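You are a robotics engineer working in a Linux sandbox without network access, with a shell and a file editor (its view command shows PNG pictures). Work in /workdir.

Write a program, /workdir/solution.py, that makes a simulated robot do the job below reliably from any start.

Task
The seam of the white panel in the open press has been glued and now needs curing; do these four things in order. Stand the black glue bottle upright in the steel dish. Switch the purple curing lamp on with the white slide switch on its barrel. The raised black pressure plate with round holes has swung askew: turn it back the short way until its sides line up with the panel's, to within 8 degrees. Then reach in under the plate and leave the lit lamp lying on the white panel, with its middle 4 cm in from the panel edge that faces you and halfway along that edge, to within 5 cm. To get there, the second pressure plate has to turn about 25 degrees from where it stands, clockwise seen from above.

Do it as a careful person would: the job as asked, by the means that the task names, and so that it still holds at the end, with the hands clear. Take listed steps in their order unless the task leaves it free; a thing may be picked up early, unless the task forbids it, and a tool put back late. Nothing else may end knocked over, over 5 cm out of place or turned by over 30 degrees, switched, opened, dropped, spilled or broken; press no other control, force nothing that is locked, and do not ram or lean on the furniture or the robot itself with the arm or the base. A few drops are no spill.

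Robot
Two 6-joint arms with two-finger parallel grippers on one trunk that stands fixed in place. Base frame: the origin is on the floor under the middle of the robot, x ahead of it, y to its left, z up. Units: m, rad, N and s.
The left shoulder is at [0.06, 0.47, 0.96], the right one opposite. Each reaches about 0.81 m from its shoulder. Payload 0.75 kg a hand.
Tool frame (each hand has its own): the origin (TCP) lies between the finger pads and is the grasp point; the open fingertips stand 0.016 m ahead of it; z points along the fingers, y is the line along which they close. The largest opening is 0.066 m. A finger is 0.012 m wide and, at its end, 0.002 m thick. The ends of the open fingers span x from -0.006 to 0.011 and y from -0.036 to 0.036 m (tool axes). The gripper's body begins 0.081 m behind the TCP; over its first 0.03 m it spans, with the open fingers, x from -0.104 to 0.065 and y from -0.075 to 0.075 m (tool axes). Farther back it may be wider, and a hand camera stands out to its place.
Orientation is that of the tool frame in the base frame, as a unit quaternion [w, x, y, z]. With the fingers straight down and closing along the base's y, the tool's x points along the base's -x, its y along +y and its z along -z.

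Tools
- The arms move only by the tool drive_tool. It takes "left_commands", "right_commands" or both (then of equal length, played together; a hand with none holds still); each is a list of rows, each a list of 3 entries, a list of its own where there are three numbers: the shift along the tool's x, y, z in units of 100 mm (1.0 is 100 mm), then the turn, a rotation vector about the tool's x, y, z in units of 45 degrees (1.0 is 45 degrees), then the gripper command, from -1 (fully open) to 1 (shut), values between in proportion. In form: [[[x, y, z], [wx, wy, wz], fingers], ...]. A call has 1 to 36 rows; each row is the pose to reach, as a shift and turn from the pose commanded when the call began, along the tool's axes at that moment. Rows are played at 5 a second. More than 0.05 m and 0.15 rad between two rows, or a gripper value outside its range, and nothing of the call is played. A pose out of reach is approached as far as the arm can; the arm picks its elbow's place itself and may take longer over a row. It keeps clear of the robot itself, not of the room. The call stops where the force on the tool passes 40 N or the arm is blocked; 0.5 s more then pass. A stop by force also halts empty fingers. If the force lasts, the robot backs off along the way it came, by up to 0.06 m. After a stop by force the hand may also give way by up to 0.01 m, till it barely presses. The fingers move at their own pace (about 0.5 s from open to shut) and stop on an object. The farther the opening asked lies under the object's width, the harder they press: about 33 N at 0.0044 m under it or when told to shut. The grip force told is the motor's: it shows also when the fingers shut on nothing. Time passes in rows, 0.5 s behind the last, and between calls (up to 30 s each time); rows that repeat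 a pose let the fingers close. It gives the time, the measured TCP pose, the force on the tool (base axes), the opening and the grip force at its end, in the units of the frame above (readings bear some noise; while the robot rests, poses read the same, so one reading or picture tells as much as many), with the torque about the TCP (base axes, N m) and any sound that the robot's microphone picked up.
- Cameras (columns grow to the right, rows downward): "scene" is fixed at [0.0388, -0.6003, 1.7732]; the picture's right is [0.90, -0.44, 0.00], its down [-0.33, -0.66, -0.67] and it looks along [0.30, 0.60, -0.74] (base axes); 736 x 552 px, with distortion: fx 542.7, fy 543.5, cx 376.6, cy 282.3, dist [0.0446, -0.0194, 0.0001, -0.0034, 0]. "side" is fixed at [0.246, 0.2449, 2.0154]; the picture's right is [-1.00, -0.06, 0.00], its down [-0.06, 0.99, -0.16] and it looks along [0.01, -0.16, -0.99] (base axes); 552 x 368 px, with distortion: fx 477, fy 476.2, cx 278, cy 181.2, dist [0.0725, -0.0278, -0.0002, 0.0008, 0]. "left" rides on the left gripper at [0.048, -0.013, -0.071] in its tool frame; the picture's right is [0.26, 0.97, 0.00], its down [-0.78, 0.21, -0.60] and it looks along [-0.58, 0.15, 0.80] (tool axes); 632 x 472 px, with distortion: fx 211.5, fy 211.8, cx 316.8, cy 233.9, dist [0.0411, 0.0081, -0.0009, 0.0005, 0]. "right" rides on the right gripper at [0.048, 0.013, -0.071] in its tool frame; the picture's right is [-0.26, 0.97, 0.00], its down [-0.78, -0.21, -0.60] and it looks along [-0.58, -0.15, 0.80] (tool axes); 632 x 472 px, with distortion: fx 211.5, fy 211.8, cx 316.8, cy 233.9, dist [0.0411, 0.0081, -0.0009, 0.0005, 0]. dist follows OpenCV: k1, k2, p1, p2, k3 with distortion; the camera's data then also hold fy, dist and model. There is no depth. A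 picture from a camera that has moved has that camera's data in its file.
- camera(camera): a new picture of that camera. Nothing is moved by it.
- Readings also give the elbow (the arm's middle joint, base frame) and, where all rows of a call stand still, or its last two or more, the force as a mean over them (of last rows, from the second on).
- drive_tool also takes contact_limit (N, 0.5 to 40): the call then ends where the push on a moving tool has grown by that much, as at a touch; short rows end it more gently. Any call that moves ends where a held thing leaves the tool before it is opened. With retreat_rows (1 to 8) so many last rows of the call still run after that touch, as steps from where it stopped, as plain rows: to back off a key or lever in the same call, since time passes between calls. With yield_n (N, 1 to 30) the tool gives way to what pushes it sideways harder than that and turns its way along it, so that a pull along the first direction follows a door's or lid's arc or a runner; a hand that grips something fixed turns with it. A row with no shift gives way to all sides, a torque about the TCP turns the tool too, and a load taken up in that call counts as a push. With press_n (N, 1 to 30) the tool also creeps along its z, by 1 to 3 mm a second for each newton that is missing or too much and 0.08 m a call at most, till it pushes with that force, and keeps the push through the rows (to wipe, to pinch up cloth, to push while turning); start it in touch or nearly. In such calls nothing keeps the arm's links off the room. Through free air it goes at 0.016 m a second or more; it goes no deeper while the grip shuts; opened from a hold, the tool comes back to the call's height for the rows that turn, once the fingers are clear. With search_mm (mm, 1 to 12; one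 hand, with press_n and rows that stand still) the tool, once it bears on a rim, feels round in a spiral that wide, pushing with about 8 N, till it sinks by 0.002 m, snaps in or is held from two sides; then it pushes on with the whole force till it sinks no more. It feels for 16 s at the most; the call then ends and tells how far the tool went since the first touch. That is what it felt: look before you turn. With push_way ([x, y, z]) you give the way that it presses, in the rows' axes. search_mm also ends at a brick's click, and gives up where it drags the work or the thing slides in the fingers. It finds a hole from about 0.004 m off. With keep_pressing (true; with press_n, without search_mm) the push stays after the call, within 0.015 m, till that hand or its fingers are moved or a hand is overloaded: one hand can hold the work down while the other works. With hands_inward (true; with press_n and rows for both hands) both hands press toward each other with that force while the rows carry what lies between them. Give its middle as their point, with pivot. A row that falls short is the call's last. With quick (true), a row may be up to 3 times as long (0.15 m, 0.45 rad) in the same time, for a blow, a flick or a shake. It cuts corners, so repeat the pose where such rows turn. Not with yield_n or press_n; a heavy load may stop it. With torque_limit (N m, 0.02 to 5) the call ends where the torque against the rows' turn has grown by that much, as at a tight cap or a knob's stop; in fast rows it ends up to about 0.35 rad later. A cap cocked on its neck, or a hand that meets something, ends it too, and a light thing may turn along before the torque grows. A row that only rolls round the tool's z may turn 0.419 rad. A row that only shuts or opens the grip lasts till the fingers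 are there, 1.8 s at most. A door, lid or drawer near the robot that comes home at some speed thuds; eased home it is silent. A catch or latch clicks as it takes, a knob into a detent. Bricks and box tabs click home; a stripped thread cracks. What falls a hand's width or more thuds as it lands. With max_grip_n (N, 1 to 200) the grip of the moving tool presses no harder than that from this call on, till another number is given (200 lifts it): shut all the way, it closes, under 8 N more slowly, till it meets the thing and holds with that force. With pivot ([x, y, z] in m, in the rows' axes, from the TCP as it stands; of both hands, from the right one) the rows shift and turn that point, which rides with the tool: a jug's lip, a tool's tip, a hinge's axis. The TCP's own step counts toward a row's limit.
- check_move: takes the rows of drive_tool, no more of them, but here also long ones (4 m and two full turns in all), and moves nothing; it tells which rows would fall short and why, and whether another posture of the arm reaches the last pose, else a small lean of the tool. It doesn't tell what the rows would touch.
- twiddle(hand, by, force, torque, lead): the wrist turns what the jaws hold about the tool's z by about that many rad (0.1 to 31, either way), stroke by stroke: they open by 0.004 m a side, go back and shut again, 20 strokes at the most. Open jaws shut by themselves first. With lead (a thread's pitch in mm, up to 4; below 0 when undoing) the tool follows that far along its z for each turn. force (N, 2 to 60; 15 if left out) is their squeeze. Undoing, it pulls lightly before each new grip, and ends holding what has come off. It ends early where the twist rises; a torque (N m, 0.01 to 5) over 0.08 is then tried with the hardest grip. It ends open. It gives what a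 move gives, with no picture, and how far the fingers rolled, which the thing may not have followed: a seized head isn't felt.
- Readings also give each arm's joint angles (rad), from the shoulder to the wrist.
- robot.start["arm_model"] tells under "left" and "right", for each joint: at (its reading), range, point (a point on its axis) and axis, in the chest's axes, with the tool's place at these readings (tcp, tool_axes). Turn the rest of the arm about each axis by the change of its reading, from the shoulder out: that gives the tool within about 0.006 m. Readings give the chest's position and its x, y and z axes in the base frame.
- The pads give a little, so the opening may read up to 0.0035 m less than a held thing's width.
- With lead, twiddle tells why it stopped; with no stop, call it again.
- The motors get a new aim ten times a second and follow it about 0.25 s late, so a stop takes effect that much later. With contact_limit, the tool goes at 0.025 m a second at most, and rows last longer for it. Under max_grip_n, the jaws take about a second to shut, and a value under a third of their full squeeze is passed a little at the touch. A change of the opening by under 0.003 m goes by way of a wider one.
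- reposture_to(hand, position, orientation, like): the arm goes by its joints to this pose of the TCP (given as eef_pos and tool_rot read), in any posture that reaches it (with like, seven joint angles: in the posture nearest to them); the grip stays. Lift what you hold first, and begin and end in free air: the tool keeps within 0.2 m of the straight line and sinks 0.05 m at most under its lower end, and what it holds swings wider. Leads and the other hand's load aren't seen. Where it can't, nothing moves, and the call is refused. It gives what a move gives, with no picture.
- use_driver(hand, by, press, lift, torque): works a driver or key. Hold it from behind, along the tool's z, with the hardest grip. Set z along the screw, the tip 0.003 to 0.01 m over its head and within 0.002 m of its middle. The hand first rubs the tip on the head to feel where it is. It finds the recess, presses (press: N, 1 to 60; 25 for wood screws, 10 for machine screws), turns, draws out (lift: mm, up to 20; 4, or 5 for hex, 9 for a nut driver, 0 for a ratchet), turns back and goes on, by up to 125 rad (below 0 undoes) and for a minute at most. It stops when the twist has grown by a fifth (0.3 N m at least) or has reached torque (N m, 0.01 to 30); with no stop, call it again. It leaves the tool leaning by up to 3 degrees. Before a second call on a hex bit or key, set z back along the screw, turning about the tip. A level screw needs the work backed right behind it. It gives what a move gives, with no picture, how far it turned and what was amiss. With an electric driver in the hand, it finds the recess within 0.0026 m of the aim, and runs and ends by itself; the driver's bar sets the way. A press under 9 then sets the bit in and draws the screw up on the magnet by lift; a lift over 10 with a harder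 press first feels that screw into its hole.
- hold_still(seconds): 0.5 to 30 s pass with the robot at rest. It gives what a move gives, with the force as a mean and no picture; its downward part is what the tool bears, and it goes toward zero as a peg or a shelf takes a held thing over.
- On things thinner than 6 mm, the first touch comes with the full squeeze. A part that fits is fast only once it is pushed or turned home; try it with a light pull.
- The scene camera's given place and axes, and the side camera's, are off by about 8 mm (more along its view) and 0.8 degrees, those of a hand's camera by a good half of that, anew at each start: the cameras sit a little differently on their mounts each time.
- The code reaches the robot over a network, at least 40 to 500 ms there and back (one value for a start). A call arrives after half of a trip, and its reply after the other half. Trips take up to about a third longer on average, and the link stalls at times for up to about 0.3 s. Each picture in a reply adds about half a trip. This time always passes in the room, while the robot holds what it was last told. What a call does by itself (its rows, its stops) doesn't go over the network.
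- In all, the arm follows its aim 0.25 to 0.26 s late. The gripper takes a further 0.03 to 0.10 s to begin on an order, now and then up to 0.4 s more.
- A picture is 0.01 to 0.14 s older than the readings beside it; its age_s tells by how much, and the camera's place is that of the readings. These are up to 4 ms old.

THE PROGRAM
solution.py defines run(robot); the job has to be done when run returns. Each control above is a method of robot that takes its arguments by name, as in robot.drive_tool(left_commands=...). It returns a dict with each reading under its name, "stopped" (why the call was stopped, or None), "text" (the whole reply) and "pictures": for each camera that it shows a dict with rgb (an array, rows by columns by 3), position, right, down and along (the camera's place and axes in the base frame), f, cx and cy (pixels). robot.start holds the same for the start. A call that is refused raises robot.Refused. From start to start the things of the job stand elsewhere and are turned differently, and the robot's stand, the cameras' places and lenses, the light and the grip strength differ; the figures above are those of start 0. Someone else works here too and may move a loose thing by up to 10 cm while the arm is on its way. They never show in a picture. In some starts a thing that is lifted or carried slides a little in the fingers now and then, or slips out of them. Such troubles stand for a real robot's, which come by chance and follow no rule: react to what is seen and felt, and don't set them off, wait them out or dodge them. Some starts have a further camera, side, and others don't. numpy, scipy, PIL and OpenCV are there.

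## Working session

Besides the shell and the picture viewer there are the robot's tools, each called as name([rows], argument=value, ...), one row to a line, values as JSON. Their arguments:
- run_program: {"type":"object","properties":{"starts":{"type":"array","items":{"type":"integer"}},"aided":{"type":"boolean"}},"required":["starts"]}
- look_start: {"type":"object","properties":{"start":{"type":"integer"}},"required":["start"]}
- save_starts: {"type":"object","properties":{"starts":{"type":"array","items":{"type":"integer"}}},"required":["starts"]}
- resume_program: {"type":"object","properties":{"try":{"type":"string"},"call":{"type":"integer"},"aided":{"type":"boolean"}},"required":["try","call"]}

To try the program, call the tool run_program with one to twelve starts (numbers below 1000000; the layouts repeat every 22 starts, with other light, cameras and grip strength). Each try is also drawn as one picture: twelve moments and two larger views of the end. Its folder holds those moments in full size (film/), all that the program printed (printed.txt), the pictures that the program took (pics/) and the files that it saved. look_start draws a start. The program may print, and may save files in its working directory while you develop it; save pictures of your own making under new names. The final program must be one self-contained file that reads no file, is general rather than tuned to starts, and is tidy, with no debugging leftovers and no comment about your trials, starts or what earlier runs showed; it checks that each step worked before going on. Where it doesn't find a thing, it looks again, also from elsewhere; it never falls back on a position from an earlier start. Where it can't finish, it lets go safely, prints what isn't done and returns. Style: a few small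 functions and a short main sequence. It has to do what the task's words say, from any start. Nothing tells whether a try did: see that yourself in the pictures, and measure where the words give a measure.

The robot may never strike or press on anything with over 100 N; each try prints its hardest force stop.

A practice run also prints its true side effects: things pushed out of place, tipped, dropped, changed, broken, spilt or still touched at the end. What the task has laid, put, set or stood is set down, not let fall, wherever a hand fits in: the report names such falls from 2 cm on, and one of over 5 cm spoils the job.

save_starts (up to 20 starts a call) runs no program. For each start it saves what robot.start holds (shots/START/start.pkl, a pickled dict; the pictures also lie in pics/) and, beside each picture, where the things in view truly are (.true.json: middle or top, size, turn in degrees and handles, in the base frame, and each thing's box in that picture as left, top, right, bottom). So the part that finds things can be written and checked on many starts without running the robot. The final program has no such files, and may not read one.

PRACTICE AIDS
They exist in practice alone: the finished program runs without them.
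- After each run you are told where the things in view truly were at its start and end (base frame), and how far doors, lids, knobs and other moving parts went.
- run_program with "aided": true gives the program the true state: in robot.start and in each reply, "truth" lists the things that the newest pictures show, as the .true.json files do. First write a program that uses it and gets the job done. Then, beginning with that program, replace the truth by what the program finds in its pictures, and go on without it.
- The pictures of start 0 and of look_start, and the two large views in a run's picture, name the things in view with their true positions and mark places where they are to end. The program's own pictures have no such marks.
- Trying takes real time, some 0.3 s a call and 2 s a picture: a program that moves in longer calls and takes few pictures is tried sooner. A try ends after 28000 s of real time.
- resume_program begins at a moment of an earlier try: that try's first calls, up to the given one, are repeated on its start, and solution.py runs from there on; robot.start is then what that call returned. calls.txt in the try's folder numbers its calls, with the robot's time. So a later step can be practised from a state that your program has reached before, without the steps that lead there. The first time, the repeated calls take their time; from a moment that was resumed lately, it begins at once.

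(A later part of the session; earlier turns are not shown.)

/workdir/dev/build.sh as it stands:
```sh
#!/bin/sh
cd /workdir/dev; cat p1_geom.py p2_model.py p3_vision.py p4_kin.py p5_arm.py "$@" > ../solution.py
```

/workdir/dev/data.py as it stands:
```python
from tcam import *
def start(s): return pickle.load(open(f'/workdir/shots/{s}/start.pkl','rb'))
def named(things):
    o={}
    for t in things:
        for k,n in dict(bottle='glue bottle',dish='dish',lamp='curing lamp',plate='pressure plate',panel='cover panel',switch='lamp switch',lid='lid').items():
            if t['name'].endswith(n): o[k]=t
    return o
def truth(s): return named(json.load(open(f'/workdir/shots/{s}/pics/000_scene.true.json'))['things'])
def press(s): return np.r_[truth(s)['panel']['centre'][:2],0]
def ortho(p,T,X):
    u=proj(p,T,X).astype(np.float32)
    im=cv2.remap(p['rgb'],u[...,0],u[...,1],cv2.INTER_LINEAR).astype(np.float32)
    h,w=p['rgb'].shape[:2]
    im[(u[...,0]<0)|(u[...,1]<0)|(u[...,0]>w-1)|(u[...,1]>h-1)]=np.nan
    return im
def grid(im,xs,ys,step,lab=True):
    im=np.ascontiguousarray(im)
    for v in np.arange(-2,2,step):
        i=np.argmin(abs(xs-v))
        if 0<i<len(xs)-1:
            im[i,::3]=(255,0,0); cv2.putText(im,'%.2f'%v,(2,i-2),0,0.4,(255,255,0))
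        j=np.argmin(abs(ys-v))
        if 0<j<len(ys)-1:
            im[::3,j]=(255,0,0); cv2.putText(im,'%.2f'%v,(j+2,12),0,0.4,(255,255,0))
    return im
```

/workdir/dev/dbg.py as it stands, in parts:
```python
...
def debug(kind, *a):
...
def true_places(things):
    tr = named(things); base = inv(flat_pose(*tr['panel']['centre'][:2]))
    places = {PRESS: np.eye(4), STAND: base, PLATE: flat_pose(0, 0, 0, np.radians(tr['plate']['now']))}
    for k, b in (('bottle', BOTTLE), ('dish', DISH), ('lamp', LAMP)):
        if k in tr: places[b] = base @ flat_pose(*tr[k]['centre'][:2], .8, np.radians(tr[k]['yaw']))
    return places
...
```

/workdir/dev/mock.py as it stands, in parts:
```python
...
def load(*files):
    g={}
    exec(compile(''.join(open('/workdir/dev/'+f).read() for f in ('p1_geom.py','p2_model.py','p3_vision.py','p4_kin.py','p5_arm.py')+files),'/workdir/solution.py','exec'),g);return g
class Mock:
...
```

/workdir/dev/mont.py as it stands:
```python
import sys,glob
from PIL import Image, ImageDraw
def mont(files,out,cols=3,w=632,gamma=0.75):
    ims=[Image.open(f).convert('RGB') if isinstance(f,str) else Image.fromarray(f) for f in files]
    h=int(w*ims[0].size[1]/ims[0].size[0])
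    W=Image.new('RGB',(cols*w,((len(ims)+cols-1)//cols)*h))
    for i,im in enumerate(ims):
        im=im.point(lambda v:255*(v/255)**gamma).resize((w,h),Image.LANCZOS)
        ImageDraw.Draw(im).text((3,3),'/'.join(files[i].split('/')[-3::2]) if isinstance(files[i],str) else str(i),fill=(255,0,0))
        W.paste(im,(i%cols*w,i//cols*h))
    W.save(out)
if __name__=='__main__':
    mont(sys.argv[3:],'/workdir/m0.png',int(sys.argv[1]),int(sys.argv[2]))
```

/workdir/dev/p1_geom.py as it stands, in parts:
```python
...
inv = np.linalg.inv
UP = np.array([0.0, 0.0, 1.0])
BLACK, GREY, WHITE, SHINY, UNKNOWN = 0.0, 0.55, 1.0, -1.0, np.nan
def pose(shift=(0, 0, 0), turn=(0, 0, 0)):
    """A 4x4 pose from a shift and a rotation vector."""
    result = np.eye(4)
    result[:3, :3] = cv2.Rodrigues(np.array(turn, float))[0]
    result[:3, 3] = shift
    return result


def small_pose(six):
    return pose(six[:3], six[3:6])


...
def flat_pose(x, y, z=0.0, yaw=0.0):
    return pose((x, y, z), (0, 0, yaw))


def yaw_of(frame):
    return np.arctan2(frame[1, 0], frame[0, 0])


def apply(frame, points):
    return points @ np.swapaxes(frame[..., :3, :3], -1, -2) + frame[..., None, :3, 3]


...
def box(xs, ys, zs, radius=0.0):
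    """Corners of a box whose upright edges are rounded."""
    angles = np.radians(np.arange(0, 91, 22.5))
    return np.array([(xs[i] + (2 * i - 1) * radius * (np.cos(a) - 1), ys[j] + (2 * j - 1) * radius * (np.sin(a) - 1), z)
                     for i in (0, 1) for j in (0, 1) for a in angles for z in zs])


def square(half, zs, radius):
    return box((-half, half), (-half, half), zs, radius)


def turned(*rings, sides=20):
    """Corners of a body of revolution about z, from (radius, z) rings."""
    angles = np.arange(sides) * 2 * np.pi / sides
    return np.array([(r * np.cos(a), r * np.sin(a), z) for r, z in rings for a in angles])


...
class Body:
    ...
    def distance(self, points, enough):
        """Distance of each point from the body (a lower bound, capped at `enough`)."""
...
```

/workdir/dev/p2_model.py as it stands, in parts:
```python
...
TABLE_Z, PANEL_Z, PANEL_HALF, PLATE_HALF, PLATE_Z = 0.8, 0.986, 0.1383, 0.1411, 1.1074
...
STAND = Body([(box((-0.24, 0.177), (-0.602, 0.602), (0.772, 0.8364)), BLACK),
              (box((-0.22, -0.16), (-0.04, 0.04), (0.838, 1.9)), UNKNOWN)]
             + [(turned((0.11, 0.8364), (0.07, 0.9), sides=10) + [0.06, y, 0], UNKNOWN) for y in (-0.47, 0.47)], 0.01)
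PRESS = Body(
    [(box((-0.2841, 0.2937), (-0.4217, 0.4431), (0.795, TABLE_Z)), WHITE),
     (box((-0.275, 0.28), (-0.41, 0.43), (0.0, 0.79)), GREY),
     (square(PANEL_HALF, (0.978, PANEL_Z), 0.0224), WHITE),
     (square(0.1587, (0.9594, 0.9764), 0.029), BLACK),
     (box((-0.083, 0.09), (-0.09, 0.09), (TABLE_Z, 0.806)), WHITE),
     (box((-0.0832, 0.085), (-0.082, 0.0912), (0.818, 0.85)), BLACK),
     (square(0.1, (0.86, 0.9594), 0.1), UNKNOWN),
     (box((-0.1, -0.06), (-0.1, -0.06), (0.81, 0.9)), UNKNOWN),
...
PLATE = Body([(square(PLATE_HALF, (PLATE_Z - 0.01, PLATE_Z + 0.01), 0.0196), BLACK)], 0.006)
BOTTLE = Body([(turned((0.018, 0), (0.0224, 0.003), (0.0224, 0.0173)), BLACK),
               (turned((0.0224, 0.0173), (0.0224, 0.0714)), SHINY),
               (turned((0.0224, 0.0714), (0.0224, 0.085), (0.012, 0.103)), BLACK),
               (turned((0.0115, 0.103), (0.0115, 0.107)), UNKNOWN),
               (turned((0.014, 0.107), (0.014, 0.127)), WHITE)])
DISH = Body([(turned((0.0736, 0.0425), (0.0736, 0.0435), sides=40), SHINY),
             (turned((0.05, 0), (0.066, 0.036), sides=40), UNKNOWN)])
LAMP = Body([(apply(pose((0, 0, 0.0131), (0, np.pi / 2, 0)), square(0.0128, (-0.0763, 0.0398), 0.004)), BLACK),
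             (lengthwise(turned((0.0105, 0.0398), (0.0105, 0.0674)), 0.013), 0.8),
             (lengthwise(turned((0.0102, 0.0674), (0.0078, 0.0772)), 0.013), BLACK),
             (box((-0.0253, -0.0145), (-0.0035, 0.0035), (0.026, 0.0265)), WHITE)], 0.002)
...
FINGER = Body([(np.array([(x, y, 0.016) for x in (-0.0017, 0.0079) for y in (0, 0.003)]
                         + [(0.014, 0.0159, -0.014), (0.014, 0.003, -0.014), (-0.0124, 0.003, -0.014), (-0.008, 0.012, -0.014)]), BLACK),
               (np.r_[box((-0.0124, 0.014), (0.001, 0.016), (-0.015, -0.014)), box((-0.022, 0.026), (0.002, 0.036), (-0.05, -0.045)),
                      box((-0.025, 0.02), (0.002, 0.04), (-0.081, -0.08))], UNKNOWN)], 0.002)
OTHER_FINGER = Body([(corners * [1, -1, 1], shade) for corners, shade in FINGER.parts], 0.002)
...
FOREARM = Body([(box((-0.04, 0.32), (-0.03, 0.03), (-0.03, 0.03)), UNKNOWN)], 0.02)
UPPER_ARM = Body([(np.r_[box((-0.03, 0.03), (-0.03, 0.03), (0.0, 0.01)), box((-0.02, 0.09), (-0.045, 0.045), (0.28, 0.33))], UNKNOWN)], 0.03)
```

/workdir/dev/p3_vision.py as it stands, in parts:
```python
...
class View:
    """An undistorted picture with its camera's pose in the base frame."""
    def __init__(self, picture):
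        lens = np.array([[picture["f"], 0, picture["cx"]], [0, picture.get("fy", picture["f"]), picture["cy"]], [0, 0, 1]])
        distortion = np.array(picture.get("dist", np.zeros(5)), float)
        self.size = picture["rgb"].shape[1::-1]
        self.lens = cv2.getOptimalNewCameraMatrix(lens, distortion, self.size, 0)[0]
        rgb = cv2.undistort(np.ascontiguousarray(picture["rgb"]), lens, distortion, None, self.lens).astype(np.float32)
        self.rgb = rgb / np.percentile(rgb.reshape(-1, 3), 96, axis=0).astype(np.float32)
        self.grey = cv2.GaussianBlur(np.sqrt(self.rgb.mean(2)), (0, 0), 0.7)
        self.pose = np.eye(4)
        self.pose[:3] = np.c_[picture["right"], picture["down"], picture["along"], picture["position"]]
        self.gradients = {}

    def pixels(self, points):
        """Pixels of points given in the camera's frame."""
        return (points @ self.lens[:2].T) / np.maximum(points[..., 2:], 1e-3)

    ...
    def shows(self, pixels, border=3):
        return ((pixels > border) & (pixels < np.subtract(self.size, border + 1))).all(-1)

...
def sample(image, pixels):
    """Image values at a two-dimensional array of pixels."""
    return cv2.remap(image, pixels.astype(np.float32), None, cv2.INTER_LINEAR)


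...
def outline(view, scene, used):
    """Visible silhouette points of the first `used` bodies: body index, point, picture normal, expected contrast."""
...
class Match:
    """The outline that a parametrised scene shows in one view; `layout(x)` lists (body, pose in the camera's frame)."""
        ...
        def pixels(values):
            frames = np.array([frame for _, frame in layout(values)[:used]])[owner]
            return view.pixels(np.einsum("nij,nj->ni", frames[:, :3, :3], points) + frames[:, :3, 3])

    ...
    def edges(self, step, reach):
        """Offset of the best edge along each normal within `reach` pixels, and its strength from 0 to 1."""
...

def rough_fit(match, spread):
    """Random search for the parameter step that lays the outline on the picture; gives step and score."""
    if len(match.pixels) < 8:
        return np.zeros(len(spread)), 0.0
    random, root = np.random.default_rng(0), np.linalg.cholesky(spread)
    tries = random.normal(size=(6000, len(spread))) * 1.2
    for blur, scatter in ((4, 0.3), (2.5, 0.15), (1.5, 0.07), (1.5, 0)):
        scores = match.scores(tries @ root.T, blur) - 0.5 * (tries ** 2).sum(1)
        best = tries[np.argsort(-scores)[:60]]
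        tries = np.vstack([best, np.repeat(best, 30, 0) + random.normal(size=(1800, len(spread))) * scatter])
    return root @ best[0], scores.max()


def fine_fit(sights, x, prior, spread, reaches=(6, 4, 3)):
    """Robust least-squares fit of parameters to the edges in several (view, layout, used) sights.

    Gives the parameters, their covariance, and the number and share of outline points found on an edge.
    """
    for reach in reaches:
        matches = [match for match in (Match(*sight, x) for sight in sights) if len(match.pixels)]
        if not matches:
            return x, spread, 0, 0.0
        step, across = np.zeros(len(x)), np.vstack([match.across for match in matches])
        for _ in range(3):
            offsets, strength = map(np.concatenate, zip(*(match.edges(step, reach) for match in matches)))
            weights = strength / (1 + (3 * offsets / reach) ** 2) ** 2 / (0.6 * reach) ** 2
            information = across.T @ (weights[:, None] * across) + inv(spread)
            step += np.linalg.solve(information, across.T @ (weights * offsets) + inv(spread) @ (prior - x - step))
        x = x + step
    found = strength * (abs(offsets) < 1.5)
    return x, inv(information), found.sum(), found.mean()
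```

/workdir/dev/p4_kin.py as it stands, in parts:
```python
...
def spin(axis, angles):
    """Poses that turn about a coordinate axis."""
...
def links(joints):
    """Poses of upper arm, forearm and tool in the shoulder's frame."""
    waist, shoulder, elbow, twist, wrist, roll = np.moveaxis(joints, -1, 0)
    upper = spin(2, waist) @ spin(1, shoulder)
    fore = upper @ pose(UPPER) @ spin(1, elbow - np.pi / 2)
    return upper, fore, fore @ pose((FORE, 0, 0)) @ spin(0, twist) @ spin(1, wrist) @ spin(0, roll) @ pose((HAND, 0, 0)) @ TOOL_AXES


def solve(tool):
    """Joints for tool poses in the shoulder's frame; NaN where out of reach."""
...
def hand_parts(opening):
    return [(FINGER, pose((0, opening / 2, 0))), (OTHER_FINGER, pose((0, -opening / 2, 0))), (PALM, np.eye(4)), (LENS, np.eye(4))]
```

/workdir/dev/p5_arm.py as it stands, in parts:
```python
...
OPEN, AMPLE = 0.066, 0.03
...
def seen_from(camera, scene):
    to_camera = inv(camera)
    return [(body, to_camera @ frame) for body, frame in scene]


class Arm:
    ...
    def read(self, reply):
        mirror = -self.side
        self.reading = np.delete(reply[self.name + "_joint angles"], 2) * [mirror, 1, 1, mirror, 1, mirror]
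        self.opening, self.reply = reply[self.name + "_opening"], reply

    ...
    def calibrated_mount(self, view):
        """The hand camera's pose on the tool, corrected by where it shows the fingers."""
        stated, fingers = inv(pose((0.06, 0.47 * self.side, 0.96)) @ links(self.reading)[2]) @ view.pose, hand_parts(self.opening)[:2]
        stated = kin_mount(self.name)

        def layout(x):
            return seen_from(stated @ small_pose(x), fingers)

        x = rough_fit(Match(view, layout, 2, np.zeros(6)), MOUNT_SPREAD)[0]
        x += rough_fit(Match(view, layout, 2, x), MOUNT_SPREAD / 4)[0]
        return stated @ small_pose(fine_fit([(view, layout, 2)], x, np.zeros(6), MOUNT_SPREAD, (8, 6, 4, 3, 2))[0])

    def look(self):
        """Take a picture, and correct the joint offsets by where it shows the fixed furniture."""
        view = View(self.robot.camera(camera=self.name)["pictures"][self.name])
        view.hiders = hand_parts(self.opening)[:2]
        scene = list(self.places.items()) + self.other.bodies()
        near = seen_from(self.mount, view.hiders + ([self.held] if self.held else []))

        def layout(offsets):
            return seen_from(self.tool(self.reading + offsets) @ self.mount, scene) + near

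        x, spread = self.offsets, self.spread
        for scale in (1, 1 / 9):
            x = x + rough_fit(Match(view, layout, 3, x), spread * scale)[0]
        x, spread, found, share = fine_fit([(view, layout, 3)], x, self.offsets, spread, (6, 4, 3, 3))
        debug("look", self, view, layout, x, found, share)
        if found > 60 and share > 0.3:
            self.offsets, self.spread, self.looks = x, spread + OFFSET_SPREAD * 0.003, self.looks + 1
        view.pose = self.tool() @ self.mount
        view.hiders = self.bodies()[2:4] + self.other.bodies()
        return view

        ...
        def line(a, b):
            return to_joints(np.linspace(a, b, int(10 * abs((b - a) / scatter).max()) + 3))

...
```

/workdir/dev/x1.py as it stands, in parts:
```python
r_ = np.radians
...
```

View /workdir/m0.png

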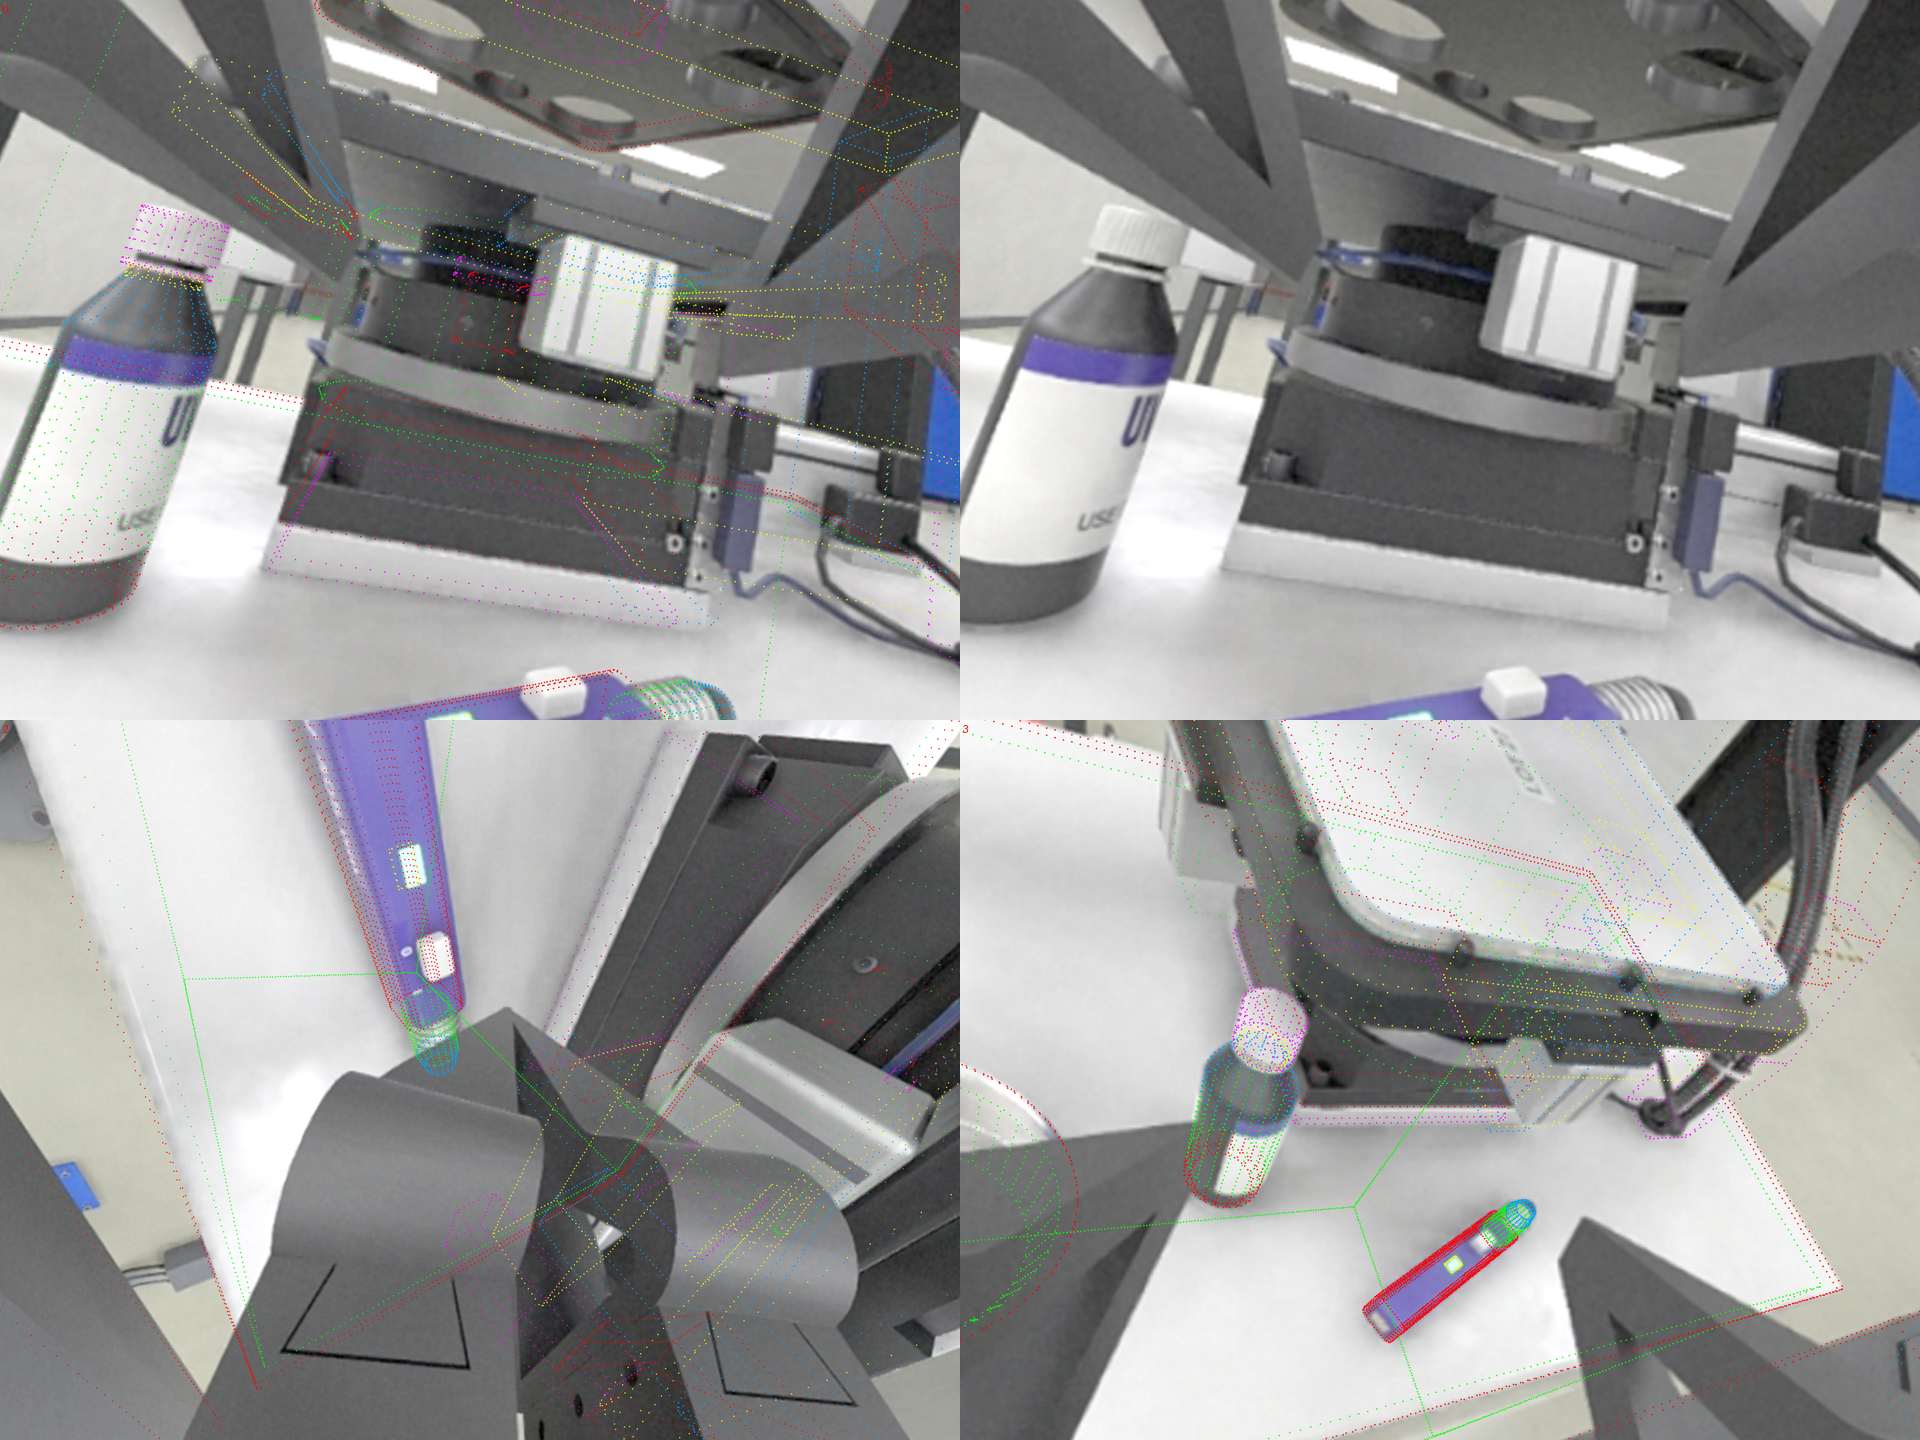

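```bash
cd /workdir/dev; python3 - <<'E'
s=open('p2_model.py').read()
s=s.replace("(box((-0.083, 0.09), (-0.09, 0.09), (TABLE_Z, 0.806)), WHITE),","(box((-0.085, 0.09), (-0.088, 0.092), (TABLE_Z, 0.816)), WHITE),")
s=s.replace("(square(0.1, (0.86, 0.9594), 0.1), UNKNOWN),","(turned((0.095, 0.85), (0.095, 0.9), (0.08, 0.9594)), UNKNOWN),")
open('p2_model.py','w').write(s)
s=open('p3_vision.py').read()
s=s.replace('''def rough_fit(match, spread):''','''def rough_fit(match, spread, effort=60):''')
s=s.replace("size=(6000, len(spread))","size=(100 * effort, len(spread))").replace("[:60]]","[:effort]]").replace("size=(1800, len(spread))","size=(30 * effort, len(spread))")
open('p3_vision.py','w').write(s)
E
cat > p6_find.py <<'E'

# ---------------------------------------------------------------- finding things

PLATE_ASKEW = np.radians(25)
CAMERA_ERROR = [0.006, 0.006, 0.009, 0.008, 0.008, 0.008]


def choices(*values):
    """Every combination of the values, one array for each list."""
    return np.array(list(itertools.product(*values)), float).T


def find_press(views, hiders):
    """Poses of press and plate from cameras that are fixed in the base frame, or None."""
    def sight(index, count):
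        view = views[index]
        still = seen_from(view.pose, [(STAND, np.eye(4))] + hiders)

        def layout(x):
            slip = small_pose(x[4 + 6 * (index % count):][:6])
            press = slip @ inv(view.pose) @ flat_pose(x[0], x[1], 0, x[2])
            return [(PRESS, press), (PLATE, press @ spin(2, x[3])), (STAND, slip @ still[0][1])] + still[1:]

        return view, layout, 3

    guesses, spread = [], np.diag([0.025, 0.025, 0.03, 0.03] + CAMERA_ERROR) ** 2
    for index in range(len(views)):
        view, layout, _ = sight(index, 1)
        tried = []
        for x, y in choices(np.arange(0.45, 0.72, 0.065), np.arange(-0.33, 0.3, 0.065)).T:
            anchor = np.r_[x, y, 0, PLATE_ASKEW, np.zeros(6)]
            step, score = rough_fit(Match(view, layout, 2, anchor), spread, 8)
            tried.append((score, (anchor + step)[:4]))
        guesses += [guess for _, guess in sorted(tried, key=lambda item: -item[0])[:3]]
    fits, sights = [], [sight(index, len(views)) for index in range(len(views))]
    spread = np.diag([0.012, 0.012, 0.015, 0.04] + CAMERA_ERROR * len(views)) ** 2
    for guess in guesses:
        prior = x = np.r_[guess[:2], 0, PLATE_ASKEW, np.zeros(6 * len(views))]
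        for one in sights:
            x = x + rough_fit(Match(*one, x), spread, 30)[0] * 0
        fits.append(fine_fit(sights, x, prior, spread * 4, (10, 8, 6, 4, 3)))
    debug("press", fits)
    x, _, found, share = max(fits, key=lambda fit: fit[2] * fit[3])
    return x, found, share
E
cat > t2.py <<'E'
from mock import *
from data import truth
g=load('dbg.py','p6_find.py');globals().update(g)
for s in map(int,sys.argv[1:]):
    rb=Mock(g,s);hid=[]
    for h,m in(('left',-1),('right',1)):
        u,f,t=pose((.06,-.47*m,.96))@np.array(links(np.delete(rb.start[h+'_joint angles'],2)*[m,1,1,m,1,m]))
        hid+=[(UPPER_ARM,u),(FOREARM,f)]+[(b,t@p) for b,p in hand_parts(.066)]
    C=[c for c in('scene','side') if c in rb.start['pictures']];line=str(s)
    for cs in [[c] for c in C]:
        t=time.time();x,n,sh=find_press([View(rb.start['pictures'][c]) for c in cs],hid)
        e=np.r_[(x[:2]-truth(s)['panel']['centre'][:2])*1000,np.degrees(x[2:4])-[0,25]]
        line+=f' | {cs[0]} {e.round(1)} {n:.0f} {sh:.2f} {time.time()-t:.1f}s'
    print(line,flush=True)
E
export OMP_NUM_THREADS=1 OPENBLAS_NUM_THREADS=1; python3 t2.py $(seq 0 19) > /tmp/a & python3 t2.py $(seq 20 39) >/tmp/b; wait; cat /tmp/a /tmp/b
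```

```text
0 | scene [ 0.5 -2.  -0.1 -0.1] 430 0.83 1.1s | side [-0.3 -7.2  0.1  0.3] 341 0.78 0.9s
1 | scene [-0.1 -3.5 -0.1 -0. ] 391 0.80 1.0s | side [-0.1 -0.9 -0.1  0.1] 336 0.82 0.9s
2 | scene [-0.1 -3.9 -0.1 -0.2] 265 0.85 0.9s | side [ 0.4 -1.  -0.1 -0.2] 382 0.88 0.9s
3 | scene [-0.2 -3.4 -0.1 -0.2] 353 0.81 1.0s | side [ 0.6 -1.  -0.1  0.1] 384 0.84 1.0s
4 | scene [ 0.2 -3.9 -0.1 -0.1] 343 0.89 1.0s | side [-0.2  0.6 -0.1 -0. ] 385 0.79 0.9s
5 | scene [ 0.6 -3.  -0.2  0.3] 334 0.76 1.0s | side [ 0.2 -1.2 -0.1  0.3] 400 0.89 1.0s
6 | scene [0.2 2.3 0.1 0.1] 417 0.83 1.1s | side [0.3 0.4 0.  0.3] 380 0.86 0.9s
7 | scene [-0.3  0.8  0.1  0.1] 398 0.79 1.0s | side [-0.3 -1.2 -0.1  0.4] 374 0.87 0.9s
8 | scene [ 0.3 19.   0.1  0.2] 347 0.78 1.0s | side [-0.6 -0.6  0.1  0. ] 391 0.77 0.9s
9 | scene [-10.7 -22.8  -0.9  -0.3] 314 0.70 1.1s | side [ 0.4  1.5  0.1 -0. ] 397 0.85 1.0s
10 | scene [-0.  -2.5 -0.1  0. ] 384 0.82 1.1s | side [-0.1 -6.8 -0.   0.9] 364 0.87 0.9s
11 | scene [-0.   3.2  0.1  1.5] 225 0.81 0.9s | side [0.4 0.1 0.  0.1] 408 0.84 1.0s
12 | scene [ 0.3 -3.3 -0.1  0. ] 343 0.88 1.0s | side [-0.3  0.1  0.   0.2] 391 0.81 0.9s
13 | scene [-0.7  0.6 -0.   1. ] 306 0.86 1.0s | side [-0.8  1.3  0.   0.2] 429 0.86 0.9s
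14 | scene [-25.3   1.7   0.4   0.1] 203 0.50 1.0s | side [-0.2  0.9 -0.1 -0.1] 392 0.82 1.0s
15 | scene [-24.2  -9.6  -0.    0.3] 279 0.71 1.1s | side [-0.4 -4.3  0.   0.2] 380 0.83 1.0s
16 | scene [  4.6 -13.6  -0.   -0.1] 190 0.73 1.0s | side [ -0.7 -16.   -0.   -0.1] 147 0.74 0.8s
17 | scene [ 0.5 -2.4 -0.1  0.2] 359 0.85 1.1s | side [-0.5  0.1  0.1 -0. ] 336 0.74 1.0s
18 | scene [ 0.  -4.1  0.   1.8] 215 0.80 1.0s | side [ 0.5  0.2  0.  -0.4] 411 0.84 1.0s
19 | scene [-0.   0.9  0.1  0.1] 396 0.82 1.0s | side [-1.1 -4.7  0.1  0.7] 366 0.86 0.9s
20 | scene [0.1 2.2 0.1 0.1] 416 0.77 1.1s | side [ 0.8  0.4 -0.   0.1] 397 0.83 0.9s
21 | scene [ 0.1 -3.6 -0.  -0. ] 398 0.82 1.0s | side [-0.3 -6.5  0.1  0.2] 371 0.83 0.9s
22 | scene [ 0.2 -2.2 -0.1 -0.3] 384 0.84 1.0s | side [-0.   0.6 -0.   0.3] 387 0.92 0.8s
23 | scene [-0.4 -5.7  0.   0.1] 456 0.77 1.1s | side [ 0.2 -1.  -0.1  0.1] 364 0.86 1.0s
24 | scene [ 0.1 -2.6 -0.1 -0.1] 314 0.86 1.0s | side [-0.5  1.   0.1  0.8] 324 0.87 0.9s
25 | scene [-0.2  0.4  0.   0.2] 414 0.76 1.1s | side [-0.1 -0.3 -0.   0.2] 388 0.84 1.0s
26 | scene [-0.1 -4.  -0.1 -0.1] 306 0.81 1.0s | side [ 0.3 -1.2 -0.   0.1] 375 0.82 0.9s
27 | scene [ 0.1 -3.8 -0.1 -0. ] 395 0.87 1.0s | side [ 0.7 -1.  -0.   0.1] 401 0.90 0.9s
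28 | scene [-0.1 -0.4  0.1 -0.3] 340 0.82 1.0s | side [0.8 0.8 0.  0.1] 388 0.81 1.0s
29 | scene [-0.3  1.5  0.1  0.3] 425 0.82 1.2s | side [-0.4  0.4 -0.   0.2] 419 0.83 0.9s
30 | scene [-36.1   1.8  -0.    0.4] 305 0.68 1.2s | side [-0.1 -0.1  0.  -0.3] 384 0.86 0.8s
31 | scene [ 7.  -4.7 -0.5  0. ] 319 0.70 1.1s | side [0.  1.  0.1 0.1] 417 0.86 1.0s
32 | scene [ 0.5 -2.2 -0.1  0. ] 399 0.85 1.0s | side [-0.2 -0.2  0.1  0.2] 413 0.79 0.8s
33 | scene [-0.2  0.8  0.1  1.5] 266 0.74 1.0s | side [-0.1  1.2  0.   0.2] 386 0.83 1.0s
34 | scene [-0.3 -5.7 -0.2 -0.1] 357 0.86 1.0s | side [-0.1 -0.1 -0.   0.2] 400 0.86 0.8s
35 | scene [-1.3  2.7  0.1  0.3] 297 0.80 0.9s | side [-0.6  0.7  0.  -0. ] 376 0.83 1.0s
36 | scene [ 0.  -4.5  0.  -0.1] 265 0.89 1.0s | side [-0.   0.2 -0.   0.1] 338 0.78 1.0s
37 | scene [-0.2  1.6  0.1  0.2] 400 0.75 1.3s | side [-0.1  0.1 -0.   0. ] 332 0.78 0.9s
38 | scene [ 0.6  9.8 -0.1 -1.2] 154 0.69 0.9s | side [-15.9  10.9   1.    0.1] 149 0.69 0.8s
39 | scene [ 0.2 -0.7  0.2 -0.3] 292 0.75 1.0s | side [-0.5  0.6  0.   0.4] 417 0.87 0.9s
```

```bash
cd /workdir/dev; cat > p6_find.py <<'E'

# ---------------------------------------------------------------- finding things

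PLATE_ASKEW = np.radians(25)


def choices(*values):
    """Every combination of the values, one array for each list."""
    return np.array(list(itertools.product(*values)), float).T


def fit_press(view, hiders):
    """Search a fixed camera's picture for the press: quality of the fit, pose in the base frame, turn of the plate."""
    still = seen_from(view.pose, hiders)
    spread = np.diag([0.025, 0.025, 0.03, 0.04, 0.006, 0.006, 0.009, 0.008, 0.008, 0.008]) ** 2

    def layout(x):
        base = small_pose(x[4:]) @ inv(view.pose)
        press = base @ flat_pose(x[0], x[1], 0, x[2])
        return [(PRESS, press), (PLATE, press @ spin(2, x[3])), (STAND, base)] + still

    tried, fits = [], []
    for ahead, left in choices(np.arange(0.45, 0.72, 0.065), np.arange(-0.33, 0.3, 0.065)).T:
        anchor = np.r_[ahead, left, 0, PLATE_ASKEW, np.zeros(6)]
        step, score = rough_fit(Match(view, layout, 2, anchor), spread, 8)
        tried.append((score, anchor + step))
    for _, x in sorted(tried, key=lambda item: -item[0])[:4]:
        prior = np.r_[x[:2], 0, PLATE_ASKEW, np.zeros(6)]
        x, left_open, _, _ = fine_fit(view, layout, 2, x, prior, spread, (10, 8, 6, 4))
        x += rough_fit(Match(view, layout, 3, x), left_open)[0]
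        x, _, found, share = fine_fit(view, layout, 3, x, prior, spread)
        fits.append((found * (share - 0.4), flat_pose(x[0], x[1], 0, x[2]), x[3]))
    return max(fits, key=lambda fit: fit[0])
E
python3 - <<'E'
s=open('p3_vision.py').read()
i=s.index('def fine_fit')
s=s[:i]+'''def fine_fit(view, layout, used, x, prior, spread, reaches=(6, 4, 3)):
    """Robust least-squares fit of a scene's parameters to the edges in a view.

    Gives the parameters, their covariance, and the number and share of outline points found on an edge.
    """
    for reach in reaches:
        match, step = Match(view, layout, used, x), np.zeros(len(x))
        if not len(match.pixels):
            return x, spread, 0, 0.0
        for _ in range(3):
            offsets, strength = match.edges(step, reach)
            weighted = match.across.T * strength / (1 + (3 * offsets / reach) ** 2) ** 2 / (0.6 * reach) ** 2
            information = weighted @ match.across + inv(spread)
            step += np.linalg.solve(information, weighted @ offsets + inv(spread) @ (prior - x - step))
        x = x + step
    found = strength * (abs(offsets) < 1.5)
    return x, inv(information), found.sum(), found.mean()
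'''
open('p3_vision.py','w').write(s)
s=open('p5_arm.py').read()
s=s.replace("fine_fit([(view, layout, 2)],","fine_fit(view, layout, 2,").replace("fine_fit([(view, layout, 3)],","fine_fit(view, layout, 3,")
open('p5_arm.py','w').write(s)
s=open('t2.py').read()
s=s.replace("x,n,sh=find_press([View(rb.start['pictures'][c]) for c in cs],hid)","n,P,a=fit_press(View(rb.start['pictures'][cs[0]]),hid);x=np.r_[P[:2,3],yaw_of(P),a]").replace(" {sh:.2f}","")
s=s.replace("    print(line,flush=True)","        bad=bad or abs(e[:2]).max()>7 or n<80\n    if bad: print(line,flush=True)").replace("line=str(s)","line=str(s);bad=0")
open('t2.py','w').write(s)
E
export OMP_NUM_THREADS=1 OPENBLAS_NUM_THREADS=1; python3 t2.py $(seq 0 19) > /tmp/a & python3 t2.py $(seq 20 39) >/tmp/b; wait; cat /tmp/a /tmp/b
python3 - <<'E'
from data import start
import numpy as np,kin
from dv import *
for h in('left','right'):
  for s in (0,5,9):
    st=start(s);v=View(st['pictures'][h]);m=inv(kin.read(st,h))@v.pose;print(h,m[:3,3].round(4),m[:3,2].round(4),m[:3,0].round(4))
E
```

```text
0 | scene [ 0.4 -1.2 -0.1 -0.2] 176 1.2s | side [-0.3 -7.6  0.1  0.2] 127 1.0s
2 | scene [ -0.1 -10.6  -0.1  -0.2] 104 1.2s | side [ 0.3 -1.  -0.1 -0.1] 173 1.2s
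9 | scene [ 0.2 -9.4 -0.  -0.1] 139 1.3s | side [0.1 0.3 0.  0.1] 179 1.2s
15 | scene [-25.5 -16.9   0.2   0.1] 112 1.4s | side [-0.5 -4.5  0.   0.1] 155 1.3s
16 | scene [ 2.2 -8.6  0.   0.1] 54 1.2s | side [ -1.6 -10.4   0.2  -0.2] 47 1.1s
38 | scene [ 0.6 13.1 -0.2 -0.7] 40 1.1s | side [ 3.9  2.1  0.4 -0.1] 47 0.9s
left [ 0.0481 -0.0128 -0.071 ] [-0.5778  0.1538  0.8015] [ 2.561e-01  9.667e-01 -9.000e-04]
left [ 0.048  -0.0125 -0.0707] [-0.5776  0.1543  0.8016] [ 2.570e-01  9.664e-01 -8.000e-04]
left [ 0.0479 -0.0127 -0.0708] [-0.576   0.1523  0.8031] [2.565e-01 9.665e-01 7.000e-04]
right [ 0.0476  0.0123 -0.0704] [-0.577  -0.1541  0.802 ] [-2.573e-01  9.663e-01  4.000e-04]
right [ 0.0484  0.0127 -0.0703] [-0.577  -0.1517  0.8026] [-0.2558  0.9667 -0.0012]
right [ 0.0486  0.0133 -0.0703] [-0.5763 -0.1535  0.8027] [-0.2557  0.9668  0.0014]
```

```bash
cd /workdir/dev; cat >> p6_find.py <<'E'


def locate(view, body, guess, leeway, scene, effort=30):
    """Fit a body's pose to a view; `leeway` is the guess's likely error along and about the body's axes.

    Gives the pose, and the number and share of its outline points that lie on edges.
    """
    start, others, spread = inv(view.pose) @ guess, seen_from(view.pose, scene), np.diag(leeway) ** 2

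    def layout(x):
        return [(body, start @ small_pose(x))] + others

    x = rough_fit(Match(view, layout, 1, np.zeros(6)), spread, effort)[0]
    x, _, found, share = fine_fit(view, layout, 1, x, np.zeros(6), 4 * spread, (6, 4, 3, 3))
    return guess @ small_pose(x), found, share


def purple_share(view, frames):
    """How much of the lamp's barrel would show purple at each pose, less the purple beyond its ends."""
    along = np.r_[np.linspace(-0.07, 0.035, 12), -0.095, 0.06]
    points = apply(inv(view.pose) @ frames, np.c_[along, 0 * along, 0 * along + 0.013])
    return sample(view.purple, view.pixels(points)) @ np.r_[np.full(12, 1 / 12), -0.15, -0.15]


def search(view, body, rest, scene):
    """Poses on the table at which a view seems to show a body that lies there as `rest`, the likeliest first."""
    pitch = 0.012 if body is LAMP else 0.04
    upright = body is not LAMP and rest[2, 2] > 0.9
    x, y, yaw = choices(np.arange(-0.27, 0.08, pitch), np.arange(-0.4, 0.44, pitch), [0] if upright else np.radians(range(0, 360, 12 if body is LAMP else 30)))
    frames = spin(2, yaw) @ rest
    frames[:, :3, 3] += np.c_[x, y, 0 * x + TABLE_Z]
    if body is LAMP:
        frames = frames[np.argsort(-np.concatenate([purple_share(view, some) for some in np.array_split(frames, 4)]))[:30]]
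    middles = apply(inv(view.pose) @ frames, body.skin.mean(0))[:, 0]
    others = seen_from(view.pose, scene)
    frames = frames[view.shows(view.pixels(middles), -40) & (PRESS.distance(frames[:, :3, 3] + 0.04 * UP, AMPLE) > 0.01)]
    tried = []
    spread = np.diag([pitch / 2, pitch / 2, 0.001 if upright else 0.12]) ** 2
    for frame in frames:
        def moved(x):
            return pose(frame[:3, 3]) @ flat_pose(x[0], x[1], 0, x[2]) @ pose(-frame[:3, 3]) @ frame

        match = Match(view, lambda x: [(body, inv(view.pose) @ moved(x))] + others, 1, np.zeros(3))
        step, score = rough_fit(match, spread, 4)
        tried.append((score / (min(len(match.pixels), 200) + 30), moved(step)))
    return [frame for _, frame in sorted(tried, key=lambda item: -item[0])[:6]]
E
python3 - <<'E'
s=open('p3_vision.py').read()
s=s.replace('''        self.pose = np.eye(4)
''','''        red, green, blue = cv2.split(cv2.GaussianBlur(self.rgb, (0, 0), 1))
        self.purple = ((blue > 1.35 * green + 0.02) & (red > 0.85 * green)).astype(np.float32)
        self.pose = np.eye(4)
''')
s=s.replace("        self.rgb = rgb /","        self.rgb = rgb /")
open('p3_vision.py','w').write(s)
E
cat > t3.py <<'E'
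from mock import *
from data import truth
import pickle
g=load('dbg.py','p6_find.py');globals().update(g)
R=pickle.load(open('h4.pkl','rb'));FT=pickle.load(open('ba2.pkl','rb'))[1];keys=list(pickle.load(open('ba.pkl','rb'))[1])
def case(i):
    if i<len(R):
        r=R[i];v=View(r[7]);s=r[0];v.pose=inv(r[8][0]);hid=[(FINGER,v.pose@r[8][7]),(OTHER_FINGER,v.pose@r[8][8])]
    else:
        s,c=keys[i-len(R)];v=View(start(s)['pictures'][c]);v.pose=inv(FT[i][0]);hid=[]
    pl=true_places(json.load(open(f'/workdir/shots/{s}/pics/000_scene.true.json'))['things'])
    if i>=len(R):
        st=start(s)
        for h,m in(('left',-1),('right',1)):
            u,f,t=pl[STAND]@pose((.06,-.47*m,.96))@np.array(links(np.delete(st[h+'_joint angles'],2)*[m,1,1,m,1,m]))
            hid+=[(UPPER_ARM,u),(FOREARM,f)]+[(b,t@p) for b,p in hand_parts(.066)]
    return v,pl,[(b,pl[b]) for b in(PRESS,STAND,PLATE)]+hid
LEE={BOTTLE:[.005,.005,.001,.005,.005,.001],DISH:[.005,.005,.001,.003,.003,.001],LAMP:[.005,.005,.001,.01,.005,.06]}
if __name__=='__main__':
  out=[]
  for i in range(int(sys.argv[1]),len(FT),2):
    v,pl,sc=case(i)
    for nm,b in(('b',BOTTLE),('d',DISH),('l',LAMP)):
        t=time.time();C=[locate(v,b,f,LEE[b],sc,10) for f in search(v,b,np.eye(4),sc)];t=time.time()-t
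        tr=locate(v,b,pl[b],LEE[b],sc,10)
        def row(c): return (np.linalg.norm((c[0]-pl[b])[:2,3]),abs(yaw_of(inv(pl[b])@c[0])) if b is LAMP else 0,c[1],c[2],purple_share(v,c[0][None])[0],c[0])
        out.append((i,nm,t,row(tr),[row(c) for c in C]))
  pickle.dump(out,open(f'/tmp/t3_{sys.argv[1]}.pkl','wb'))
E
export OMP_NUM_THREADS=1 OPENBLAS_NUM_THREADS=1; python3 t3.py 0 & python3 t3.py 1; wait
cat > t3p.py <<'E'
import pickle,numpy as np,cv2
from mont import mont
O=pickle.load(open('/tmp/t3_0.pkl','rb'))+pickle.load(open('/tmp/t3_1.pkl','rb'));ims=[]
for nm in 'bdl':
    im=np.full((500,620,3),255,np.uint8)
    for k in range(0,11): cv2.line(im,(0,500-k*50),(620,500-k*50),(220,220,220));cv2.putText(im,str(k/10),(0,498-k*50),0,.4,(0,0,0))
    for k in range(0,300,50): cv2.line(im,(k*2+20,0),(k*2+20,500),(220,220,220));cv2.putText(im,str(k),(k*2+20,490),0,.4,(0,0,0))
    for i,n,t,tr,C in O:
        if n!=nm: continue
        ok=[c for c in C if c[0]<.02 and c[1]<.3];bad=[c for c in C if not(c[0]<.02 and c[1]<.3) and (nm!='l' or c[4]>.45)]
        P=lambda c:(int(c[2]*2+20),int(500-c[3]*500))
        if ok: cv2.circle(im,P(max(ok,key=lambda c:c[2]*(c[3]-.3))),3,(0,160,0) if i<100 else (0,160,160),-1)
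        else: cv2.circle(im,P(tr),4,(0,0,255),1)
        if bad: cv2.circle(im,P(max(bad,key=lambda c:c[2]*(c[3]-.3))),2,(255,0,0),-1)
    ims.append(im);print(nm,np.mean([o[2] for o in O if o[1]==nm]),np.max([o[2] for o in O if o[1]==nm]))
mont(ims,'../m0.png',3,620,1)
E
python3 t3p.py
```

```text
b 0.7402894632382826 1.7932252883911133
d 0.6518128514289856 1.4284982681274414
l 0.338683930310336 0.7930371761322021
```

View /workdir/m0.png

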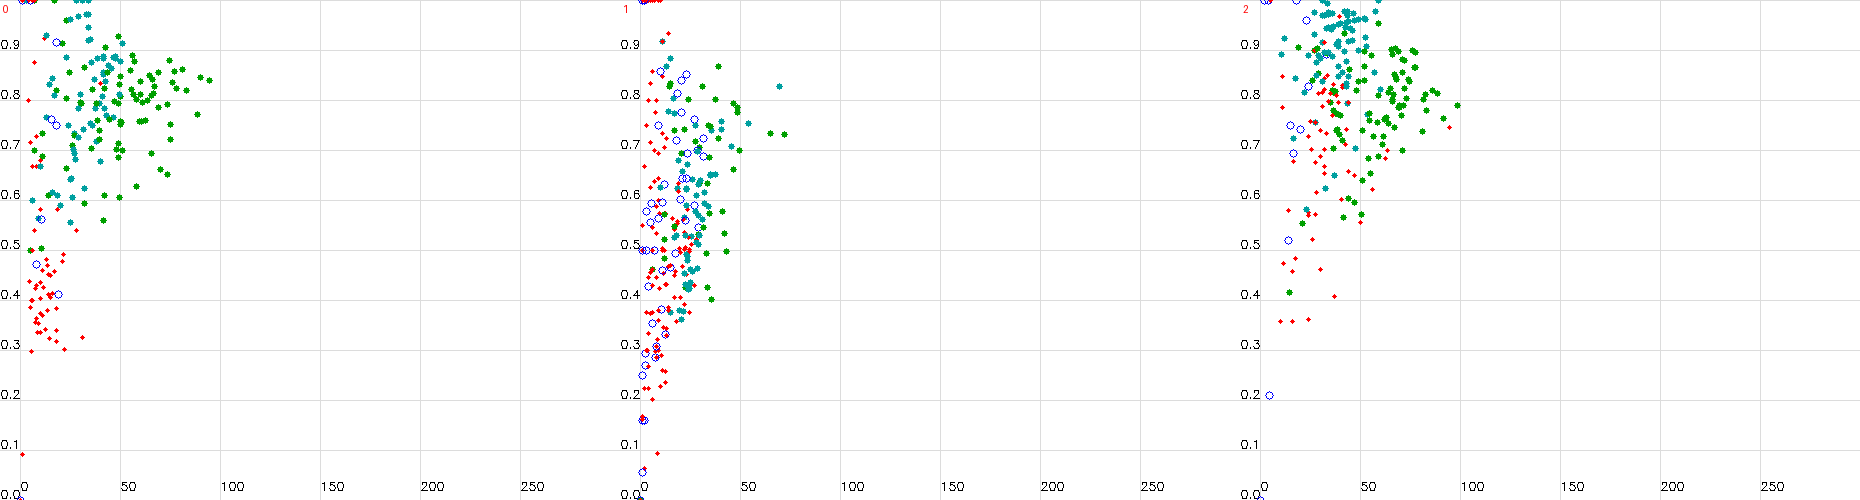

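```bash
cd /workdir/dev; cat > t4.py <<'E'
from t3 import *
from mont import mont
def crop(v,pl,sc,b,rad=.11,pts=True):
    c=apply(inv(v.pose)@pl[b],np.array([0,0,.02]))[0];u=v.pixels(c);w=v.lens[0,0]*rad/c[2];s=160/w
    A=np.array([[s,0,160-u[0]*s],[0,s,160-u[1]*s]]);im=cv2.warpAffine((255*np.clip(v.rgb/1.15,0,1)**.8).astype(np.uint8),A,(320,320),flags=cv2.INTER_CUBIC)
    if pts:
        scn=seen_from(v.pose,[(b,pl[b])]+sc);ow,P,n,k=outline(v,scn,1)
        for p,kk in zip(v.pixels(apply(scn[0][1],P)),k): cv2.circle(im,tuple((A@np.r_[p,1]).round().astype(int).tolist()),1,{1:(255,0,0),-1:(0,200,0),0:(0,100,255)}[int(kk)],-1)
    return im
if __name__=='__main__':
  ims=[]
  for i in range(0,len(FT)):
    if i<len(R) and R[i][1]=='right': continue
    if i%3: continue
    v,pl,sc=case(i);c=apply(inv(v.pose)@pl[DISH],np.array([0,0,.02]))
    if v.shows(v.pixels(c),20)[0] and c[0,2]>.05: ims.append(crop(v,pl,sc,DISH))
  mont(ims[:24],'../m0.png',6,320,1)
E
python3 t4.py
```

```text
(no output)
```

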